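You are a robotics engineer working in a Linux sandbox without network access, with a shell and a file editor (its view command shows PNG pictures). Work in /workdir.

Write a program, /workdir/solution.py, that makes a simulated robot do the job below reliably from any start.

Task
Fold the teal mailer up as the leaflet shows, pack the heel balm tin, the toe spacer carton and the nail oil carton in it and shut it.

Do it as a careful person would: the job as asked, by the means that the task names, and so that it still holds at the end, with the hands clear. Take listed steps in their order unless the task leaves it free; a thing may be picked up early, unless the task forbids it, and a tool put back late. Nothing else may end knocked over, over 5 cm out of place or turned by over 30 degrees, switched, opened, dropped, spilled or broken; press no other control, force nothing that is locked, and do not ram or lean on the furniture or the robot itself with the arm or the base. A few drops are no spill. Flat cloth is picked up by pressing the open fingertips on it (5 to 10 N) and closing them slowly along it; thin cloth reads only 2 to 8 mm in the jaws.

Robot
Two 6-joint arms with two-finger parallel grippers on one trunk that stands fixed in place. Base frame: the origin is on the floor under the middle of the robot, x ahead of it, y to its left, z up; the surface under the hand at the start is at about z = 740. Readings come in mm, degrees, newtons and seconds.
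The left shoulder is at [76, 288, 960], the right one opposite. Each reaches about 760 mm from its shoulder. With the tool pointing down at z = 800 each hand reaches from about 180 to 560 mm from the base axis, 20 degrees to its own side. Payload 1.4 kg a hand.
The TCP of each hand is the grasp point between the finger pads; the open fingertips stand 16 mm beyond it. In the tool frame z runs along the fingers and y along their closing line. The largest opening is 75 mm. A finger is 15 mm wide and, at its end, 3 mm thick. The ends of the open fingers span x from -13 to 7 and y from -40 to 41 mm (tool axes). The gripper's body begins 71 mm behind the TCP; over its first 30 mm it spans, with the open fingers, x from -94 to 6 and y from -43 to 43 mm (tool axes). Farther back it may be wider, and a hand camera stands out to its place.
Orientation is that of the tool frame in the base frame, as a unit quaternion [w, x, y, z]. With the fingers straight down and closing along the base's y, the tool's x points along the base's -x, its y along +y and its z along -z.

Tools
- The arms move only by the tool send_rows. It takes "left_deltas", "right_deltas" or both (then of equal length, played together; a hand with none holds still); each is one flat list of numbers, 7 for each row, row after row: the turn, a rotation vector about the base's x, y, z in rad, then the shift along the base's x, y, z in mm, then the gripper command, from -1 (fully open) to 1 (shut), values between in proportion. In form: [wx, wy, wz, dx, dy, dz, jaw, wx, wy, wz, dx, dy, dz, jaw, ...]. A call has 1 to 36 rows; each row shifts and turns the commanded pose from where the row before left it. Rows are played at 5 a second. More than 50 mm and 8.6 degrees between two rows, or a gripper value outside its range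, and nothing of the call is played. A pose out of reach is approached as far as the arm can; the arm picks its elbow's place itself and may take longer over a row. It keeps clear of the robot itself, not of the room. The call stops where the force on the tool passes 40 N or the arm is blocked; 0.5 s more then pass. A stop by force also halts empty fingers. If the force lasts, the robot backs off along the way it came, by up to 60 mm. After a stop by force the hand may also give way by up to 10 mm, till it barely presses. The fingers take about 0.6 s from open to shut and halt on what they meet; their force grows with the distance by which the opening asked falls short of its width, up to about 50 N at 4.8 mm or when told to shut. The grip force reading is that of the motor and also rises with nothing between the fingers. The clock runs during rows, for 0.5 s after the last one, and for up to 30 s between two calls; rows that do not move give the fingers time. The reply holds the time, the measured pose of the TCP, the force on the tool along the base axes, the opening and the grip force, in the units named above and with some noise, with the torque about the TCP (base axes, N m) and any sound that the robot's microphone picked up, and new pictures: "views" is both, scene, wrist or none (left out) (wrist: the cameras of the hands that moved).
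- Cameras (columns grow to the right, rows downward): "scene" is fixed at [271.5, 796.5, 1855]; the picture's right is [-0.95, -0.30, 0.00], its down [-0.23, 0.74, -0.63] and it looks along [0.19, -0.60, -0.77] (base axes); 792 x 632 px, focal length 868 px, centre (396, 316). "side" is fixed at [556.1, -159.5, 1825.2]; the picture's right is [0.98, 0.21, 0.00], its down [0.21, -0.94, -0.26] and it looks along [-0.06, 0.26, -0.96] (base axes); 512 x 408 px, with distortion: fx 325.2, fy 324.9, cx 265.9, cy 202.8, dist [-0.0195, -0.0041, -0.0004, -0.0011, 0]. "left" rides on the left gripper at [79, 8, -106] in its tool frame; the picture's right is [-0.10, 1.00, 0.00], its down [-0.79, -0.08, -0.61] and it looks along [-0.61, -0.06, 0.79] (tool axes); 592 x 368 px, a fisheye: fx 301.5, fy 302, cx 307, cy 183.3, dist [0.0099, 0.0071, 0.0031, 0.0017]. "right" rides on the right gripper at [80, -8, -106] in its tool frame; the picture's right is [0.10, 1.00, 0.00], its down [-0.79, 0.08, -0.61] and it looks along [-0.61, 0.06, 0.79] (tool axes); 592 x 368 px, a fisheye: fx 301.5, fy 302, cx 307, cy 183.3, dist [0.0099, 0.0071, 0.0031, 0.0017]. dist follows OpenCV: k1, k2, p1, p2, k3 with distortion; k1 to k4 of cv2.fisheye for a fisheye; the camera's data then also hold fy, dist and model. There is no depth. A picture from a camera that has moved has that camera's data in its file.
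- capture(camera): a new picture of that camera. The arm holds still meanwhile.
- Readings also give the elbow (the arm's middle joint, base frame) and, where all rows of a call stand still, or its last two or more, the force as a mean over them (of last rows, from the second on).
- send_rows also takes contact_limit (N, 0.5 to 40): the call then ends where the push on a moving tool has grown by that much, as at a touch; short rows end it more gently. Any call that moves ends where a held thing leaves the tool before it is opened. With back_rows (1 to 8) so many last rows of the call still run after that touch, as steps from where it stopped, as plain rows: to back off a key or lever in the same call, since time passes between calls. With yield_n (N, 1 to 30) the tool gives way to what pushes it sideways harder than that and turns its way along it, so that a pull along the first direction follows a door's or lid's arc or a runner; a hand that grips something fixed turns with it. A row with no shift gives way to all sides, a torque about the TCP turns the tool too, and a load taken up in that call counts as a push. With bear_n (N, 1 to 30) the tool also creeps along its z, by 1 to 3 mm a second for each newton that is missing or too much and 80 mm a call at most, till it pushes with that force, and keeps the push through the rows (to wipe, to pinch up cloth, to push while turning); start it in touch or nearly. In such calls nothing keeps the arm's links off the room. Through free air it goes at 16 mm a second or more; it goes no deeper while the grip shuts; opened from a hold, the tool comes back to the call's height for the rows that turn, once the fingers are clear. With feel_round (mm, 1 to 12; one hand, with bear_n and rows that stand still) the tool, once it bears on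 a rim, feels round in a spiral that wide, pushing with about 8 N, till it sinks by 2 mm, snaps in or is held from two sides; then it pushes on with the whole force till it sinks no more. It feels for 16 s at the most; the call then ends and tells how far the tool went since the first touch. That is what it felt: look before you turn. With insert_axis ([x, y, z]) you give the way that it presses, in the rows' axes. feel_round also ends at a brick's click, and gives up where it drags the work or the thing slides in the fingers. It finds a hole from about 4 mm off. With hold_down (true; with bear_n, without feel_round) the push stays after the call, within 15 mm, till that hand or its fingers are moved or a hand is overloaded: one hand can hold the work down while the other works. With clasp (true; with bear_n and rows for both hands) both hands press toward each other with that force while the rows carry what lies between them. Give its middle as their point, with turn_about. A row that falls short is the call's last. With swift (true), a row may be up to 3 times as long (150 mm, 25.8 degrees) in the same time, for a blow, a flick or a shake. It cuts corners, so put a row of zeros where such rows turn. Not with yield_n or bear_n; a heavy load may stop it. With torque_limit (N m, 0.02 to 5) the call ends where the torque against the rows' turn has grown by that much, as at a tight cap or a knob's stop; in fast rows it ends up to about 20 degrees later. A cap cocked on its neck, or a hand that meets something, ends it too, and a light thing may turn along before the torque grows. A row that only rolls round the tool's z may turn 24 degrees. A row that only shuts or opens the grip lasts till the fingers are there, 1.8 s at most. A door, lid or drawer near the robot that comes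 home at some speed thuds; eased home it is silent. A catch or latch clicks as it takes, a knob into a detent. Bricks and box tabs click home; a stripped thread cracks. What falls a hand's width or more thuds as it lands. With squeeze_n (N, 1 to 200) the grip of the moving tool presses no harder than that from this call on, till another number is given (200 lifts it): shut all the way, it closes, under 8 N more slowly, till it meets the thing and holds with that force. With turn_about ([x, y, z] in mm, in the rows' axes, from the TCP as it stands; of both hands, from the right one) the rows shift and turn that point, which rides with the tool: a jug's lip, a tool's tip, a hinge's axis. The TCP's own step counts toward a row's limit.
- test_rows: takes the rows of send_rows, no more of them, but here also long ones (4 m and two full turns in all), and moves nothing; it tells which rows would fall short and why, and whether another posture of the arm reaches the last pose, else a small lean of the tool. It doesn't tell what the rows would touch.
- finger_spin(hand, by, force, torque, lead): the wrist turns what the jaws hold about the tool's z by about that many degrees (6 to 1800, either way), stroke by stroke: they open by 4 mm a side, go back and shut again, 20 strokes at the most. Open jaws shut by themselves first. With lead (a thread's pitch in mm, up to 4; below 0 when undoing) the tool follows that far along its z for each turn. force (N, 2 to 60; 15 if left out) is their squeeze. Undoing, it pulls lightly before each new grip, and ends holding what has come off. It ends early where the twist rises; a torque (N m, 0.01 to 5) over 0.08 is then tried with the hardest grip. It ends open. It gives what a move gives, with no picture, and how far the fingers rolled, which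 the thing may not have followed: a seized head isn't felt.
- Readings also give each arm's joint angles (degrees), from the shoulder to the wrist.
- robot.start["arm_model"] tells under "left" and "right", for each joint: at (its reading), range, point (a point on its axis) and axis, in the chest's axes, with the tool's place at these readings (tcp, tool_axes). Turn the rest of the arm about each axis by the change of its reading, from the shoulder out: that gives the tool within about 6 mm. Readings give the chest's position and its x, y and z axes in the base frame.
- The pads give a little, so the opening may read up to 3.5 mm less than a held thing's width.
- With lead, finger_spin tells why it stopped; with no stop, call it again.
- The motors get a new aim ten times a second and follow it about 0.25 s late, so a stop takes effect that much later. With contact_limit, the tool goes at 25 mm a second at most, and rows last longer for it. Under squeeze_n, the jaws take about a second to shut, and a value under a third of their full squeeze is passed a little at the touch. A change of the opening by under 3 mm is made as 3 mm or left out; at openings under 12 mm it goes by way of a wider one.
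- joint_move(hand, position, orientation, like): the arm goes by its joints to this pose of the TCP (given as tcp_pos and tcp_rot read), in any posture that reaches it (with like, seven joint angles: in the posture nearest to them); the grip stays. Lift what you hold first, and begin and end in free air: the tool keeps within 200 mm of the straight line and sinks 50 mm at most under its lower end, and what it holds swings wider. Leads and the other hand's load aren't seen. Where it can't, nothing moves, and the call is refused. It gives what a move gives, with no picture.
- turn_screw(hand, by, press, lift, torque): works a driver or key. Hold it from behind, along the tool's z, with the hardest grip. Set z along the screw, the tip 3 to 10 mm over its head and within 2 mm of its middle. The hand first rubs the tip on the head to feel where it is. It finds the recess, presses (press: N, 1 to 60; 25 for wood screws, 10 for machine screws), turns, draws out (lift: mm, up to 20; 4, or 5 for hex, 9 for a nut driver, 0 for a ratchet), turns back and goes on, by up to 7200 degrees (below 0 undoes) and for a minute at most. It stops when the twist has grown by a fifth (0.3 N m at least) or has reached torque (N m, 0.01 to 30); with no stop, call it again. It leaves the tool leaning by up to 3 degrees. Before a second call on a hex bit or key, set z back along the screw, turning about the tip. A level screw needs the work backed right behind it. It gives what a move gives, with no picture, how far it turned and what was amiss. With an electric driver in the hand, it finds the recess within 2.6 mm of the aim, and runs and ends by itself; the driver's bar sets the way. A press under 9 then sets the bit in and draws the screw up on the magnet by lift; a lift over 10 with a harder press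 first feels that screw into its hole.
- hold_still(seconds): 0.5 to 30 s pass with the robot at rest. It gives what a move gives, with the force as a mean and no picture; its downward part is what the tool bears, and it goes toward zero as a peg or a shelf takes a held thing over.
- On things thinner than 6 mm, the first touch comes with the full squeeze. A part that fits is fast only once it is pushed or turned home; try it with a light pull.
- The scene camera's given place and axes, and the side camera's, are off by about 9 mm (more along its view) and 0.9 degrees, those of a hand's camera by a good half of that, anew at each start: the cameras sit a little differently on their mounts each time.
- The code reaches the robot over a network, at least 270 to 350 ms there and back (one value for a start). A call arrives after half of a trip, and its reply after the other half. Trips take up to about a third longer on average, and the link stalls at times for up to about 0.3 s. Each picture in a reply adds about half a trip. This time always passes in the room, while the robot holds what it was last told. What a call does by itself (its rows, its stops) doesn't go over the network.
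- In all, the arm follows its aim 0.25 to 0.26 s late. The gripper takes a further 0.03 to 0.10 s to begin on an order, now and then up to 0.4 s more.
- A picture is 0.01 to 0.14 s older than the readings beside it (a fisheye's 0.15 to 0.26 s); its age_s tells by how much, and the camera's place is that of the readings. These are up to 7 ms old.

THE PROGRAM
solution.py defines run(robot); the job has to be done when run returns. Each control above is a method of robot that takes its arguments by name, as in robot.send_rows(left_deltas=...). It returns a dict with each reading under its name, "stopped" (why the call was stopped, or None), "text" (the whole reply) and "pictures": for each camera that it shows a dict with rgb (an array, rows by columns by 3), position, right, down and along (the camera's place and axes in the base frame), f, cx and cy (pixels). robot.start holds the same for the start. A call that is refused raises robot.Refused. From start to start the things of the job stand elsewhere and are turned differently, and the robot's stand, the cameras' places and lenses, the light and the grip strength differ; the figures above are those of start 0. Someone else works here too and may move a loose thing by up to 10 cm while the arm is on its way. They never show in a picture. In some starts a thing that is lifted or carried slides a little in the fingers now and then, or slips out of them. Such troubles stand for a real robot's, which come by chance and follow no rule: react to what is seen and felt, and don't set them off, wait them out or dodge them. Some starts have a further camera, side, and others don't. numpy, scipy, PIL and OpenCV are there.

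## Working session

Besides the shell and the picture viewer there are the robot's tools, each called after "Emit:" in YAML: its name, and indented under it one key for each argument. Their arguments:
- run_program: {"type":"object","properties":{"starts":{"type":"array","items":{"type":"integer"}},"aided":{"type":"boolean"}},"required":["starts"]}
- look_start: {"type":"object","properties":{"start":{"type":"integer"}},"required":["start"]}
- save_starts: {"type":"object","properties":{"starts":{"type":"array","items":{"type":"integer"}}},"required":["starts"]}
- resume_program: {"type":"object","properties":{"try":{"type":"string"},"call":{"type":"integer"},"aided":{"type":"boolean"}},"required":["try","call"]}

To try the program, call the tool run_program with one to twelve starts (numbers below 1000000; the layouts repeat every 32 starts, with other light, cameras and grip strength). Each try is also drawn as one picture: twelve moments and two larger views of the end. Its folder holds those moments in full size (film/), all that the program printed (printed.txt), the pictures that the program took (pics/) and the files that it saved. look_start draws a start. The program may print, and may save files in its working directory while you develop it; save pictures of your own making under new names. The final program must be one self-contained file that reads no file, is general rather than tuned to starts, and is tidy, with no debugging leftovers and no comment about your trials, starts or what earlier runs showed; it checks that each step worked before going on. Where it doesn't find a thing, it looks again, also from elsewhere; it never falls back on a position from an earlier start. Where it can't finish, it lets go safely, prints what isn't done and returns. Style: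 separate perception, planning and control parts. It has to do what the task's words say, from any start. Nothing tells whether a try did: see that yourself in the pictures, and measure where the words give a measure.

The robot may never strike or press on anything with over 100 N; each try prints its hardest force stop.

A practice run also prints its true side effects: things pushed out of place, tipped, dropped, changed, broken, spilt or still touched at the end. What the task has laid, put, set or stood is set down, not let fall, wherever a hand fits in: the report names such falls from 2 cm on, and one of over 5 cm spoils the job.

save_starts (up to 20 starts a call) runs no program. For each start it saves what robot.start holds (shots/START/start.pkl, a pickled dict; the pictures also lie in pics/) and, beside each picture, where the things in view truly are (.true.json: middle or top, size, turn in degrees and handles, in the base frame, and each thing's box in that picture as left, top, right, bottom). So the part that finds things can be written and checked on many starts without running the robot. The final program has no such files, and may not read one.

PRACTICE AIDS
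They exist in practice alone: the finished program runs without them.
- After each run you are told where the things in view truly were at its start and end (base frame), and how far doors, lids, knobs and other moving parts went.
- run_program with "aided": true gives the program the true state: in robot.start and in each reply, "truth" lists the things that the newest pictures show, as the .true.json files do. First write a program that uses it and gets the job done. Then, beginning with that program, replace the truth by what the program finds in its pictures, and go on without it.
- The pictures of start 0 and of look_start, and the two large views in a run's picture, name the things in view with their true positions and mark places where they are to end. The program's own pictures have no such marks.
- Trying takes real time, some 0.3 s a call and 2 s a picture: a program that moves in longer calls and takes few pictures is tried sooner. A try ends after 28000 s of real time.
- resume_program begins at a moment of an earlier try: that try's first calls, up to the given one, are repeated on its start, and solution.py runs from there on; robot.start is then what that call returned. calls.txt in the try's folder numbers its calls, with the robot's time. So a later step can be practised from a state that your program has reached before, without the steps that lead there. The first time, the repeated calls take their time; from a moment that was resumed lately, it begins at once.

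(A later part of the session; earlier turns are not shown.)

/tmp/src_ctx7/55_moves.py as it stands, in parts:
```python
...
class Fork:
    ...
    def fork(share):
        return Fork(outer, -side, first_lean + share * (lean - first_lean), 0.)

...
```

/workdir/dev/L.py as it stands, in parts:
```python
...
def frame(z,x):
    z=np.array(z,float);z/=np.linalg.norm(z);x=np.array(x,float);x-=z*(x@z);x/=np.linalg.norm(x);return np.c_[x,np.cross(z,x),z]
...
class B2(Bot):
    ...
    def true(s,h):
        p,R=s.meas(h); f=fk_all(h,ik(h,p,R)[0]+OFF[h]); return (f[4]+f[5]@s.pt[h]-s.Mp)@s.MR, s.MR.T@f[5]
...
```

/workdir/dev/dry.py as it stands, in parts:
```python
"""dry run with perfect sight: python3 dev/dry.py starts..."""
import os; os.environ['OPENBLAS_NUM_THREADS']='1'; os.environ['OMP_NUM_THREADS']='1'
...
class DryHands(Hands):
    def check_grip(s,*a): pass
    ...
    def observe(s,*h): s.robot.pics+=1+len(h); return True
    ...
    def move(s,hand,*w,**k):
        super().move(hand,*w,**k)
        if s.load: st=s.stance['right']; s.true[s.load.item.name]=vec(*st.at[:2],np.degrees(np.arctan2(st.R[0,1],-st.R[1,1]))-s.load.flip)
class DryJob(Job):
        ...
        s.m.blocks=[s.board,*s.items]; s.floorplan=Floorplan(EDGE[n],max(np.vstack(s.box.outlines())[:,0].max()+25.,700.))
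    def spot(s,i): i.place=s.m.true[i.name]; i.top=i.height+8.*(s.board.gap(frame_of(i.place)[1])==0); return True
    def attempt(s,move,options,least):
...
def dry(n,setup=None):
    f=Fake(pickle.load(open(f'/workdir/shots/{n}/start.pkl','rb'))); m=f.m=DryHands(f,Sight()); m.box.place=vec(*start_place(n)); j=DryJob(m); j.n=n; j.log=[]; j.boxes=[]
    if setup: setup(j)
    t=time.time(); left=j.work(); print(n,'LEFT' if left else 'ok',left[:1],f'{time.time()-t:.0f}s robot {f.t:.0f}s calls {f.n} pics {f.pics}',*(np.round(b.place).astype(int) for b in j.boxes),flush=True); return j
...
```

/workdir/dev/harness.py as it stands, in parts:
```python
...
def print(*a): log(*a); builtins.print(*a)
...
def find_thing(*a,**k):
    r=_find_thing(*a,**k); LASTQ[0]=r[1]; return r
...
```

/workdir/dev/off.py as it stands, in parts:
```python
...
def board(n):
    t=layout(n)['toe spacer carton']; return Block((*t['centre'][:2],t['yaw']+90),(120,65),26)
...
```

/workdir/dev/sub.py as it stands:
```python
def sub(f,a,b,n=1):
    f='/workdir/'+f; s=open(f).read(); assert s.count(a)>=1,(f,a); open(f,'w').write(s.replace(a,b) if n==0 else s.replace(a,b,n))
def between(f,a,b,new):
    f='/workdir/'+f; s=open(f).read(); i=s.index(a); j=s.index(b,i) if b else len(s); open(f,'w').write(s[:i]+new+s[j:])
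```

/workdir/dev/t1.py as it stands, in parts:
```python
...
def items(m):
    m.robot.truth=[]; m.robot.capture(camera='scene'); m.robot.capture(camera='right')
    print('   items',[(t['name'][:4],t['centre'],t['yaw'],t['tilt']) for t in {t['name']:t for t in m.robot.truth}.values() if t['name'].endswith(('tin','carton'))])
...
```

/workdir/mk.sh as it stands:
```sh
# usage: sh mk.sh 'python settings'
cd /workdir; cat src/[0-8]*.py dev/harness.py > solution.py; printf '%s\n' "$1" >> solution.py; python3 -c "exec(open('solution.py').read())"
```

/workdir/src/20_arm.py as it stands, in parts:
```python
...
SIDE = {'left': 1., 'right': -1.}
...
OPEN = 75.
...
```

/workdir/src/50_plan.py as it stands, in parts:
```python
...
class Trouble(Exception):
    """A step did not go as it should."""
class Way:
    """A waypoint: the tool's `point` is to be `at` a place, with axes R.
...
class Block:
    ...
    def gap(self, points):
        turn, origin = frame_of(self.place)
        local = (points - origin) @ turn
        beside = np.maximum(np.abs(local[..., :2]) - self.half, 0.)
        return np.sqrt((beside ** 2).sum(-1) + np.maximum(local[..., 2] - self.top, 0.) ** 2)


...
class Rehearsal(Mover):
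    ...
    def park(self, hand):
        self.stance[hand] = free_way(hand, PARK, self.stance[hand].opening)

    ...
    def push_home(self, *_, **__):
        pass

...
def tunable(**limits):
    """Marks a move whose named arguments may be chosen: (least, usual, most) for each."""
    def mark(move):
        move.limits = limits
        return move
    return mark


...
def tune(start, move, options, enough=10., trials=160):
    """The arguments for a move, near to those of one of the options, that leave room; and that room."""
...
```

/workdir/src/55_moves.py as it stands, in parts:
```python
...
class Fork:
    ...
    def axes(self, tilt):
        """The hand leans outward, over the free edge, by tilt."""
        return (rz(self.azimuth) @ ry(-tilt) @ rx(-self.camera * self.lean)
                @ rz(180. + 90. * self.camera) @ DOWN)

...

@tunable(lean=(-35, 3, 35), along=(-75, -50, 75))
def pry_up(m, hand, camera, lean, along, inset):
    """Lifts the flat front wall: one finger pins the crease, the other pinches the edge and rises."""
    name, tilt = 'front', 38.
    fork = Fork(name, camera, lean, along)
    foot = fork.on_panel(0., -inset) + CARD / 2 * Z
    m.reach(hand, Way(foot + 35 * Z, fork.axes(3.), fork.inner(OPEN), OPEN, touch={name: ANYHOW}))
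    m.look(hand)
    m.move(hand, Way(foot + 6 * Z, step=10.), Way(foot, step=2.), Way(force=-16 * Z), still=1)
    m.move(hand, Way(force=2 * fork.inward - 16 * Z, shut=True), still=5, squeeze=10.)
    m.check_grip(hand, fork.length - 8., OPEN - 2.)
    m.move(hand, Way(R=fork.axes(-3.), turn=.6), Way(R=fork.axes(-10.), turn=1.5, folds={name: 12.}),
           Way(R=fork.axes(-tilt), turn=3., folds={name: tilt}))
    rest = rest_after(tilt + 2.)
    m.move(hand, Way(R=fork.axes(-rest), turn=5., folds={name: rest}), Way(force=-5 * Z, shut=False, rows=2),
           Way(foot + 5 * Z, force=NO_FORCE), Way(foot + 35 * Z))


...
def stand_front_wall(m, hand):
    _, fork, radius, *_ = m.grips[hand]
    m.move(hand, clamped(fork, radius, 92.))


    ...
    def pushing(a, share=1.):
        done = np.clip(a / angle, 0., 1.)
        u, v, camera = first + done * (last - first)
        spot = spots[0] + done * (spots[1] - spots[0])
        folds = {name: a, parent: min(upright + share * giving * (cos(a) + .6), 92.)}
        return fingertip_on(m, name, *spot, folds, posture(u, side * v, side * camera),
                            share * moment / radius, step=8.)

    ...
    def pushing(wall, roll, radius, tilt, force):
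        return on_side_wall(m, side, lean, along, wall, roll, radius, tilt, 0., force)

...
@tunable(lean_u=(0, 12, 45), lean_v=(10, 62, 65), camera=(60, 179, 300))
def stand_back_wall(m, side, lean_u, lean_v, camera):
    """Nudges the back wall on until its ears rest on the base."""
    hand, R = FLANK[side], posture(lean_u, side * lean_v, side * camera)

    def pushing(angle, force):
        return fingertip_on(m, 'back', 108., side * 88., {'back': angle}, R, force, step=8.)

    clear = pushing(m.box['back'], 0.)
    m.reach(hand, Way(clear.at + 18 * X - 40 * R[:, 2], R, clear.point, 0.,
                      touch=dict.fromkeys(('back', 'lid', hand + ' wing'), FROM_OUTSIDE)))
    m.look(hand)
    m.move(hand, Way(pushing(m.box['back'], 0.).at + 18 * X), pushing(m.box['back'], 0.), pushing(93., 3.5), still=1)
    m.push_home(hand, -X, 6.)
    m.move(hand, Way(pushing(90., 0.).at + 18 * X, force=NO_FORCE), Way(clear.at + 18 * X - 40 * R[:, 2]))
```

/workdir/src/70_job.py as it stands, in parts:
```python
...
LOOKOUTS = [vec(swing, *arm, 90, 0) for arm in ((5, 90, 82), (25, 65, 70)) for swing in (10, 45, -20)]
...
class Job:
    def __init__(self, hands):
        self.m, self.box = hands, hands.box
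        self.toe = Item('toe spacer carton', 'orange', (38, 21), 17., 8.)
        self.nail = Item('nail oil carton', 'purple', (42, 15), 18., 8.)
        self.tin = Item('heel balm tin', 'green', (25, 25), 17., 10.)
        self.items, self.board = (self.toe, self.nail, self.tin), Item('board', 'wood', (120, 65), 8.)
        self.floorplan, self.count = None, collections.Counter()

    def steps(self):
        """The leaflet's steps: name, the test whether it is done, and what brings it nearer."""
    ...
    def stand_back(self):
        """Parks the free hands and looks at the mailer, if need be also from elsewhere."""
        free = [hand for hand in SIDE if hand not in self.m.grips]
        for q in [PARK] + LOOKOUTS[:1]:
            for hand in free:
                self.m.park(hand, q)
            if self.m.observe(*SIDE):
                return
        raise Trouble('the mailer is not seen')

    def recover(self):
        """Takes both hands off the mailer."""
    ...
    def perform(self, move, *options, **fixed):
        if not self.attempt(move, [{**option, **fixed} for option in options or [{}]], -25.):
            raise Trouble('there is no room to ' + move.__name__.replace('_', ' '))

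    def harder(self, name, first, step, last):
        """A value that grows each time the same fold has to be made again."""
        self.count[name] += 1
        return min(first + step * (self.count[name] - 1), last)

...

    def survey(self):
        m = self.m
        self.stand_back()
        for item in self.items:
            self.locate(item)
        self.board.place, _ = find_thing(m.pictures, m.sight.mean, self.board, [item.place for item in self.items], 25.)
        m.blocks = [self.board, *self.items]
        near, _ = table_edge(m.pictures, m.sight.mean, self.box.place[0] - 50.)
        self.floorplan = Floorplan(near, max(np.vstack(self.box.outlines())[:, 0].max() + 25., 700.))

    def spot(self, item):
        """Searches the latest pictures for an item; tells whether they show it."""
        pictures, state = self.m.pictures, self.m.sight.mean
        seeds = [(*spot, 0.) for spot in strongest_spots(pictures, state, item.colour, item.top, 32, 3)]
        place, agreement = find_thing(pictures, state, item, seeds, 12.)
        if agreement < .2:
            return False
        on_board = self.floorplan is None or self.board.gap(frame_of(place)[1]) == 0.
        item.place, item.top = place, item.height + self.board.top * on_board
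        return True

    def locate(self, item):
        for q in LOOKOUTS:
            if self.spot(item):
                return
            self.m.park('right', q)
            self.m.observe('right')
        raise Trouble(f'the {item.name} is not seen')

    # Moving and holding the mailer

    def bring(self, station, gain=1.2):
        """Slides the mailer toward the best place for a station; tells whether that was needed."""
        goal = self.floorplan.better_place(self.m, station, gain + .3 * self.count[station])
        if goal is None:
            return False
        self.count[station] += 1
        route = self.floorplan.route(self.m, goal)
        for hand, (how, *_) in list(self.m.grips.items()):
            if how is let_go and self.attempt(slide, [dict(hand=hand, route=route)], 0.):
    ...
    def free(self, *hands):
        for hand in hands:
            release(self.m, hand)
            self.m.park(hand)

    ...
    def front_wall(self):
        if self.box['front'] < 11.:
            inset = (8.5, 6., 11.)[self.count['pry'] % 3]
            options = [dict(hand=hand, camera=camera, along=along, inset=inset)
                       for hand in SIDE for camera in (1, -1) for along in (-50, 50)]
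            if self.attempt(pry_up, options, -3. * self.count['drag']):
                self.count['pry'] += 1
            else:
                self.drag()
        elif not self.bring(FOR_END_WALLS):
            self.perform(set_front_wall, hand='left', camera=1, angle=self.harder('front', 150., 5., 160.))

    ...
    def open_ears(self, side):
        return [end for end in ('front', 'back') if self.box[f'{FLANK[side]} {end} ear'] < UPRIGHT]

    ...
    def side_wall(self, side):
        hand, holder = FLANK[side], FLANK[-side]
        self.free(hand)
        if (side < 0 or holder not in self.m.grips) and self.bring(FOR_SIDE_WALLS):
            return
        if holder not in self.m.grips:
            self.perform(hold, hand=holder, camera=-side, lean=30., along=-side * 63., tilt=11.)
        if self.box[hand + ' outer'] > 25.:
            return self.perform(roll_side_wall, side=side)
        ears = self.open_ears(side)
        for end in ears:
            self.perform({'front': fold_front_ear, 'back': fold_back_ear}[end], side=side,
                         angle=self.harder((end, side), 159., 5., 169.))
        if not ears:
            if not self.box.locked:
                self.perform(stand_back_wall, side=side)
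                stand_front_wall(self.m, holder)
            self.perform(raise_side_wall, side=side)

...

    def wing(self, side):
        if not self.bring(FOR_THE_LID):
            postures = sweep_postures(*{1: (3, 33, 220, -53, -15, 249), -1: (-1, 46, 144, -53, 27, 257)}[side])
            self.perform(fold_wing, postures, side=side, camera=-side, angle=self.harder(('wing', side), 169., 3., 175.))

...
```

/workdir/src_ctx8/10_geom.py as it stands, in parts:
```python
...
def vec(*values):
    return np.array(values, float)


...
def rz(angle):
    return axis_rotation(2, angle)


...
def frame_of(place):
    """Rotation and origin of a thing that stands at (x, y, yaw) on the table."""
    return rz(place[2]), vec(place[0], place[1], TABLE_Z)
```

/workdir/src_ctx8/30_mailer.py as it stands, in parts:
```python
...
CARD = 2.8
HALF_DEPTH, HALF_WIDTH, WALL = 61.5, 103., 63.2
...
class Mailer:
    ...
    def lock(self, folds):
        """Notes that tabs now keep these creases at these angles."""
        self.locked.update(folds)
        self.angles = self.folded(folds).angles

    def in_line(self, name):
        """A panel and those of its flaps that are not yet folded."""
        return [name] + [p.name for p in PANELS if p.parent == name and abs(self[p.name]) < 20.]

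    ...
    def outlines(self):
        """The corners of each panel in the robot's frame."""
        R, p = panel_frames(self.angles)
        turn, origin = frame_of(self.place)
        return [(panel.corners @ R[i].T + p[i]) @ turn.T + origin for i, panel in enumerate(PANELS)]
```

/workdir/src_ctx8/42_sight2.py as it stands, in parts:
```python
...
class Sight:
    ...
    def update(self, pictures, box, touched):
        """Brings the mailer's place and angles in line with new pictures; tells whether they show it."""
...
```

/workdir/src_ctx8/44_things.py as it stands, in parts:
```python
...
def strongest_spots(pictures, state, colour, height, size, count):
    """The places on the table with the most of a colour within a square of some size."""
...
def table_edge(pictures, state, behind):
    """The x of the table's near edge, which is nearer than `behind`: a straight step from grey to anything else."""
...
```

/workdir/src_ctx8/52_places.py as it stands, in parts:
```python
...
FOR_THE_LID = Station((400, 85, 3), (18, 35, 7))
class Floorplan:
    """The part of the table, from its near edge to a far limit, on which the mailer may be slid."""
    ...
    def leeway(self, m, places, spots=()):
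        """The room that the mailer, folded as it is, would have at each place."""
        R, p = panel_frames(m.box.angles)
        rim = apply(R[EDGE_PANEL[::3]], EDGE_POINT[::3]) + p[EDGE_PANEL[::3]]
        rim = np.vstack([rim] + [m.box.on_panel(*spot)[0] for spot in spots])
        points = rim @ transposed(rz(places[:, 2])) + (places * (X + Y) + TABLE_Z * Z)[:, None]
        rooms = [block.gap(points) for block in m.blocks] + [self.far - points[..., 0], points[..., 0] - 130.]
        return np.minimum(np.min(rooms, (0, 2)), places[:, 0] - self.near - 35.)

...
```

```bash
cd /workdir && cat > /tmp/e2.py <<'E'
exec(open('/workdir/dev/sub.py').read())
f='src/55_moves.py'
sub(f,'''@tunable(lean=(-35, 3, 35), along=(-75, -50, 75))
def pry_up(m, hand, camera, lean, along, inset):''','''@tunable(lean=(-35, 3, 35), along=(-75, -50, 75), tilt=(37, 48, 48))
def pry_up(m, hand, camera, lean, along, tilt, inset):''')
sub(f,'''    name, tilt = 'front', 38.
''','''    name = 'front'
''')
sub(f,"Way(R=fork.axes(-3.), turn=.6), Way(R=fork.axes(-10.), turn=1.5, folds={name: 12.})","Way(R=fork.axes(-10.), turn=1.5, folds={name: 12.})")
sub(f,"m.check_grip(hand, fork.length - 8., OPEN - 2.)","m.check_grip(hand, fork.length - 15., OPEN - 2.)")
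sub('src/30_mailer.py','''    def in_line(self, name):''','''    def relative(self, place):
        """A place on the table in the mailer's frame."""
        return (place - self.place) @ rz(self.place[2])

    def holds(self, thing):
        return bool((np.abs(self.relative(thing.place)[:2]) < (HALF_DEPTH - 10., HALF_WIDTH - 15.)).all())

    def in_line(self, name):''')
sub('src/52_places.py',"        rooms = [block.gap(points) for block in m.blocks] + [self.far - points[..., 0], points[..., 0] - 130.]\n",
"        rooms = [block.gap(points) for block in m.blocks if not m.box.holds(block)]\n        rooms += [self.far - points[..., 0], points[..., 0] - 130.]\n")
f='src/70_job.py'
sub(f,"inset = (8.5, 6., 11.)","inset = (2.5, 0., 5.)")
sub(f,"if self.box['front'] < 11.:","if self.box['front'] < 14.:")
sub(f,"self.floorplan, self.count = None, collections.Counter()","self.floorplan, self.stowed, self.count = None, {}, collections.Counter()")
sub(f,'''            if self.m.observe(*SIDE):
                return
''','''            if self.m.observe(*SIDE):
                for item, place in self.stowed.items():
                    item.place = self.box.place + rz(self.box.place[2]) @ place
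                return
''')
between(f,"    def survey(self):","    # Moving and holding",'''    def survey(self):
        m = self.m
        self.stand_back()
        for item in self.items:
            if not self.locate(item):
                raise Trouble(f'the {item.name} is not seen')
        self.board.place, _ = find_thing(m.pictures, m.sight.mean, self.board, [item.place for item in self.items], 25.)
        m.blocks = [self.board, *self.items]
        near, _ = table_edge(m.pictures, m.sight.mean, self.box.place[0] - 50.)
        self.floorplan = Floorplan(near, max(np.vstack(self.box.outlines())[:, 0].max() + 25., 700.))

    def spot(self, item):
        """Searches the latest pictures for an item; tells whether they show it."""
        pictures, state = self.m.pictures, self.m.sight.mean
        seeds = [(*spot, 0.) for spot in strongest_spots(pictures, state, item.colour, item.top, 32, 3)]
        place, agreement = find_thing(pictures, state, item, seeds, 12.)
        if agreement >= .2:
            self.note(item, place)
        return agreement >= .2

    def note(self, item, place):
        item.place = place
        self.stowed.pop(item, None)
        if self.box.locked and self.box.holds(item):
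            item.top, self.stowed[item] = item.height + CARD, self.box.relative(place)
        else:
            on_board = self.floorplan is None or self.board.gap(frame_of(place)[1]) == 0.
            item.top = item.height + self.board.top * on_board

    def locate(self, item):
        """Looks for an item, if need be also from elsewhere; tells whether it is seen."""
        for q in LOOKOUTS:
            if self.spot(item):
                return True
            self.m.park('right', q)
            self.m.observe('right')
        return self.spot(item)

''')
between(f,"        if self.box[hand + ' outer'] > 25.:","    def wing(self",'''        raised = self.box[hand + ' outer'] > 25.
        if not raised and self.open_ears(side):
            for end in self.open_ears(side):
                self.perform({'front': fold_front_ear, 'back': fold_back_ear}[end], side=side,
                             angle=self.harder((end, side), 159., 5., 169.))
        elif self.box['back'] < 87. - 2. * self.count['stand']:
            self.perform(stand_back_wall, side=side, push=self.harder('stand', 3.5, 1., 6.))
        else:
            if not self.box.locked:
                stand_front_wall(self.m, holder)
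            self.perform(roll_side_wall if raised else raise_side_wall, side=side)

    def packed(self, item):
        return item in self.stowed

    def slot(self, item):
        """Where along the mailer an item goes: the cartons to the sides, the tin between them."""
        if item is not self.tin:
            return -53. if item is self.toe else 53.
        return np.mean([place[1] - np.sign(place[1]) * other.half[1] for other, place in self.stowed.items()])

    def pack(self, item):
        m, v = self.m, self.slot(item)
        facings = (-90, -135, 180) if item.round else (180,)
        if m.load:
            self.perform(put_in, *(dict(facing=facing) for facing in facings), v=v)
        else:
            self.free(*SIDE)
            if self.bring(FOR_THE_LID):
                return
            if not self.locate(item):
                raise Trouble(f'the {item.name} is not seen')
            m.blocks = [self.board, *self.items]
            if self.packed(item):
                return
            self.perform(pack, *(dict(flip=flip, facing=facing, lean=lean) for facing in facings
                                 for lean in ((20, 38) if item.round else (38,))
                                 for flip in range(0, 360, 30 if item.round else 180)), item=item, v=v)
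        self.note(item, self.box.place + rz(self.box.place[2]) @ (v * Y))
        m.blocks = [self.board, *self.items]
        self.stand_back()
        self.locate(item)

''')
f='src/55_moves.py'
sub(f,"def stand_back_wall(m, side, lean_u, lean_v, camera):","def stand_back_wall(m, side, lean_u, lean_v, camera, push):")
sub(f,'''pushing(93., 3.5), still=1)
    m.push_home(hand, -X, 6.)''','''pushing(93., push), still=1)
    m.push_home(hand, -X, push + 2.)''')
sub('dev/dry.py',"def spot(s,i): i.place=s.m.true[i.name]; i.top=i.height+8.*(s.board.gap(frame_of(i.place)[1])==0); return True","def spot(s,i): s.note(i,s.m.true[i.name]); return True")
E
python3 /tmp/e2.py && cat > dev/drypack.py <<'E'
import sys; args=sys.argv[1:]; sys.argv=['x']
exec(open('/workdir/dev/dry.py').read())
G={'front':90,'back':90}; G.update({f+k:90 for f in('left','right') for k in(' front ear',' back ear',' outer',' top',' inner')})
def setup(j):
    j.survey(); j.box.place=vec(380,70,0); j.box.lock(G); j.box['lid']=5; st=[s for s in j.steps() if s[0].startswith('pack')]; j.steps=lambda:st
    def attempt(move,options,least):
        c,room=tune(j.m,move,options)
        if move is pack: print(f"{c['item'].name[:3]} {why(j.m,move,c,1)} f{c['facing']} l{c['lean']:.0f} |",end=' ')
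        if room>=least: move(j.m,**c)
        elif move is pack: raise KeyboardInterrupt
        return room>=least
    j.attempt=attempt
for n in args:
    try: dry(int(n),setup)
    except KeyboardInterrupt: print(n,'FAIL')
E
(python3 dev/drypack.py $(seq 0 15) > /tmp/p1.txt & python3 dev/drypack.py $(seq 16 31) > /tmp/p2.txt; wait); cat /tmp/p1.txt /tmp/p2.txt | sed 's/ ok \[\].*//'
```

```text
toe Rbox=5@17/22 f180 l39 | nai Rbox=8@17/22 f180 l39 | hee Rblk=-2@17/22 f180 l38 | 0
toe Rbox=5@17/22 f180 l39 | nai Rbox=7@17/22 f180 l41 | hee Rblk=-2@17/22 f180 l38 | 1
toe Rbox=5@17/22 f180 l39 | nai Rbox=8@17/22 f180 l39 | hee Rblk=-2@17/22 f180 l38 | 2
toe Rbox=5@17/22 f180 l39 | nai Rbox=7@17/22 f180 l40 | hee Rblk=-2@17/22 f180 l40 | 3
toe Rbox=5@17/22 f180 l38 | nai Rik=4@0/22 f180 l22 | hee Rblk=-2@17/22 f180 l37 | 4
toe Rbox=5@17/22 f180 l39 | nai Rbox=8@17/22 f180 l39 | hee Rblk=-2@17/22 f180 l38 | 5
toe Rbox=5@17/22 f180 l39 | nai Rbox=1@18/23 f180 l30 | hee Rblk=-2@17/22 f180 l38 | 6
toe Rbox=5@17/22 f180 l39 | nai Rbox=8@17/22 f180 l39 | hee Rblk=-2@17/22 f180 l38 | 7
toe Rbox=3@17/22 f180 l39 | nai Rbox=6@17/22 f180 l41 | hee Rblk=-3@17/22 f180 l38 | 8
toe Rbox=5@17/22 f180 l39 | nai Rbox=8@17/22 f180 l39 | hee Rblk=-2@17/22 f180 l38 | 9
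toe Rbox=5@17/22 f180 l39 | nai Rbox=8@17/22 f180 l39 | hee Rblk=-2@17/22 f180 l38 | 10
toe Rbox=5@17/22 f180 l39 | nai Rbox=8@17/22 f180 l39 | hee Rblk=-2@17/22 f180 l38 | 11
toe Rbox=5@17/22 f180 l39 | nai Rbox=8@17/22 f180 l39 | hee Rblk=-2@17/22 f180 l38 | 12
toe Rbox=5@17/22 f180 l39 | nai Rbox=8@17/22 f180 l39 | hee Rblk=-2@17/22 f180 l38 | 13
toe Rbox=4@17/22 f180 l26 | nai Rbox=8@21/22 f180 l29 | hee Rblk=-2@17/22 f180 l37 | 14
toe Rbox=5@17/22 f180 l39 | nai Rbox=8@15/22 f180 l33 | hee Rblk=-2@17/22 f180 l40 | 15
toe Rbox=5@17/22 f180 l39 | nai Rbox=8@17/22 f180 l39 | hee Rblk=-2@17/22 f180 l38 | 16
toe Rbox=5@17/22 f180 l24 | nai Rbox=7@17/22 f180 l41 | hee Rblk=-3@17/22 f180 l39 | 17
toe Rbox=5@17/22 f180 l39 | nai Rbox=8@17/22 f180 l39 | hee Rblk=-2@17/22 f180 l38 | 18
toe Rbox=5@17/22 f180 l39 | nai Rbox=8@17/22 f180 l39 | hee Rblk=-2@17/22 f180 l38 | 19
toe Rbox=5@17/22 f180 l39 | nai Rtrunk=-6@1/22 f180 l32 | hee Rblk=-2@17/22 f180 l38 | 20
toe Rbox=5@17/22 f180 l39 | nai Rbox=6@17/22 f180 l40 | hee Rblk=-3@17/22 f180 l38 | 21
toe Rbox=5@17/22 f180 l45 | nai Rbox=6@17/22 f180 l41 | hee Rik=-29@0/22 f180 l45 | 22 FAIL
toe Rbox=5@17/22 f180 l39 | nai Rbox=8@17/22 f180 l39 | hee Rblk=-2@17/22 f180 l38 | 23
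toe Rbox=5@17/22 f180 l39 | nai Rbox=8@17/22 f180 l39 | hee Rblk=-2@17/22 f180 l38 | 24
toe Rbox=5@17/22 f180 l39 | nai Rbox=8@17/22 f180 l39 | hee Rblk=-2@17/22 f180 l38 | 25
toe Rbox=5@17/22 f180 l39 | nai Rbox=8@17/22 f180 l39 | hee Rblk=-3@17/22 f180 l39 | 26
toe Rbox=5@17/22 f180 l39 | nai Rbox=8@17/22 f180 l39 | hee Rblk=-2@17/22 f180 l38 | 27
toe Rbox=5@17/22 f180 l39 | nai Rbox=7@17/22 f180 l40 | hee Rblk=-2@17/22 f180 l39 | 28
toe Rbox=5@17/22 f180 l39 | nai Rbox=8@17/22 f180 l39 | hee Rblk=-2@17/22 f180 l38 | 29
toe Rbox=5@17/22 f180 l39 | nai Rbox=7@17/22 f180 l40 | hee Rblk=-2@17/22 f180 l38 | 30
toe Rbox=5@17/22 f180 l39 | nai Rbox=8@17/22 f180 l39 | hee Rblk=-2@17/22 f180 l38 | 31
```

```bash
cd /workdir && sh mk.sh "SNAP={'roll_side_wall':('scene',),'shut_lid':('scene',)}; MAXTRY=6"
```

```text
(no output)
```

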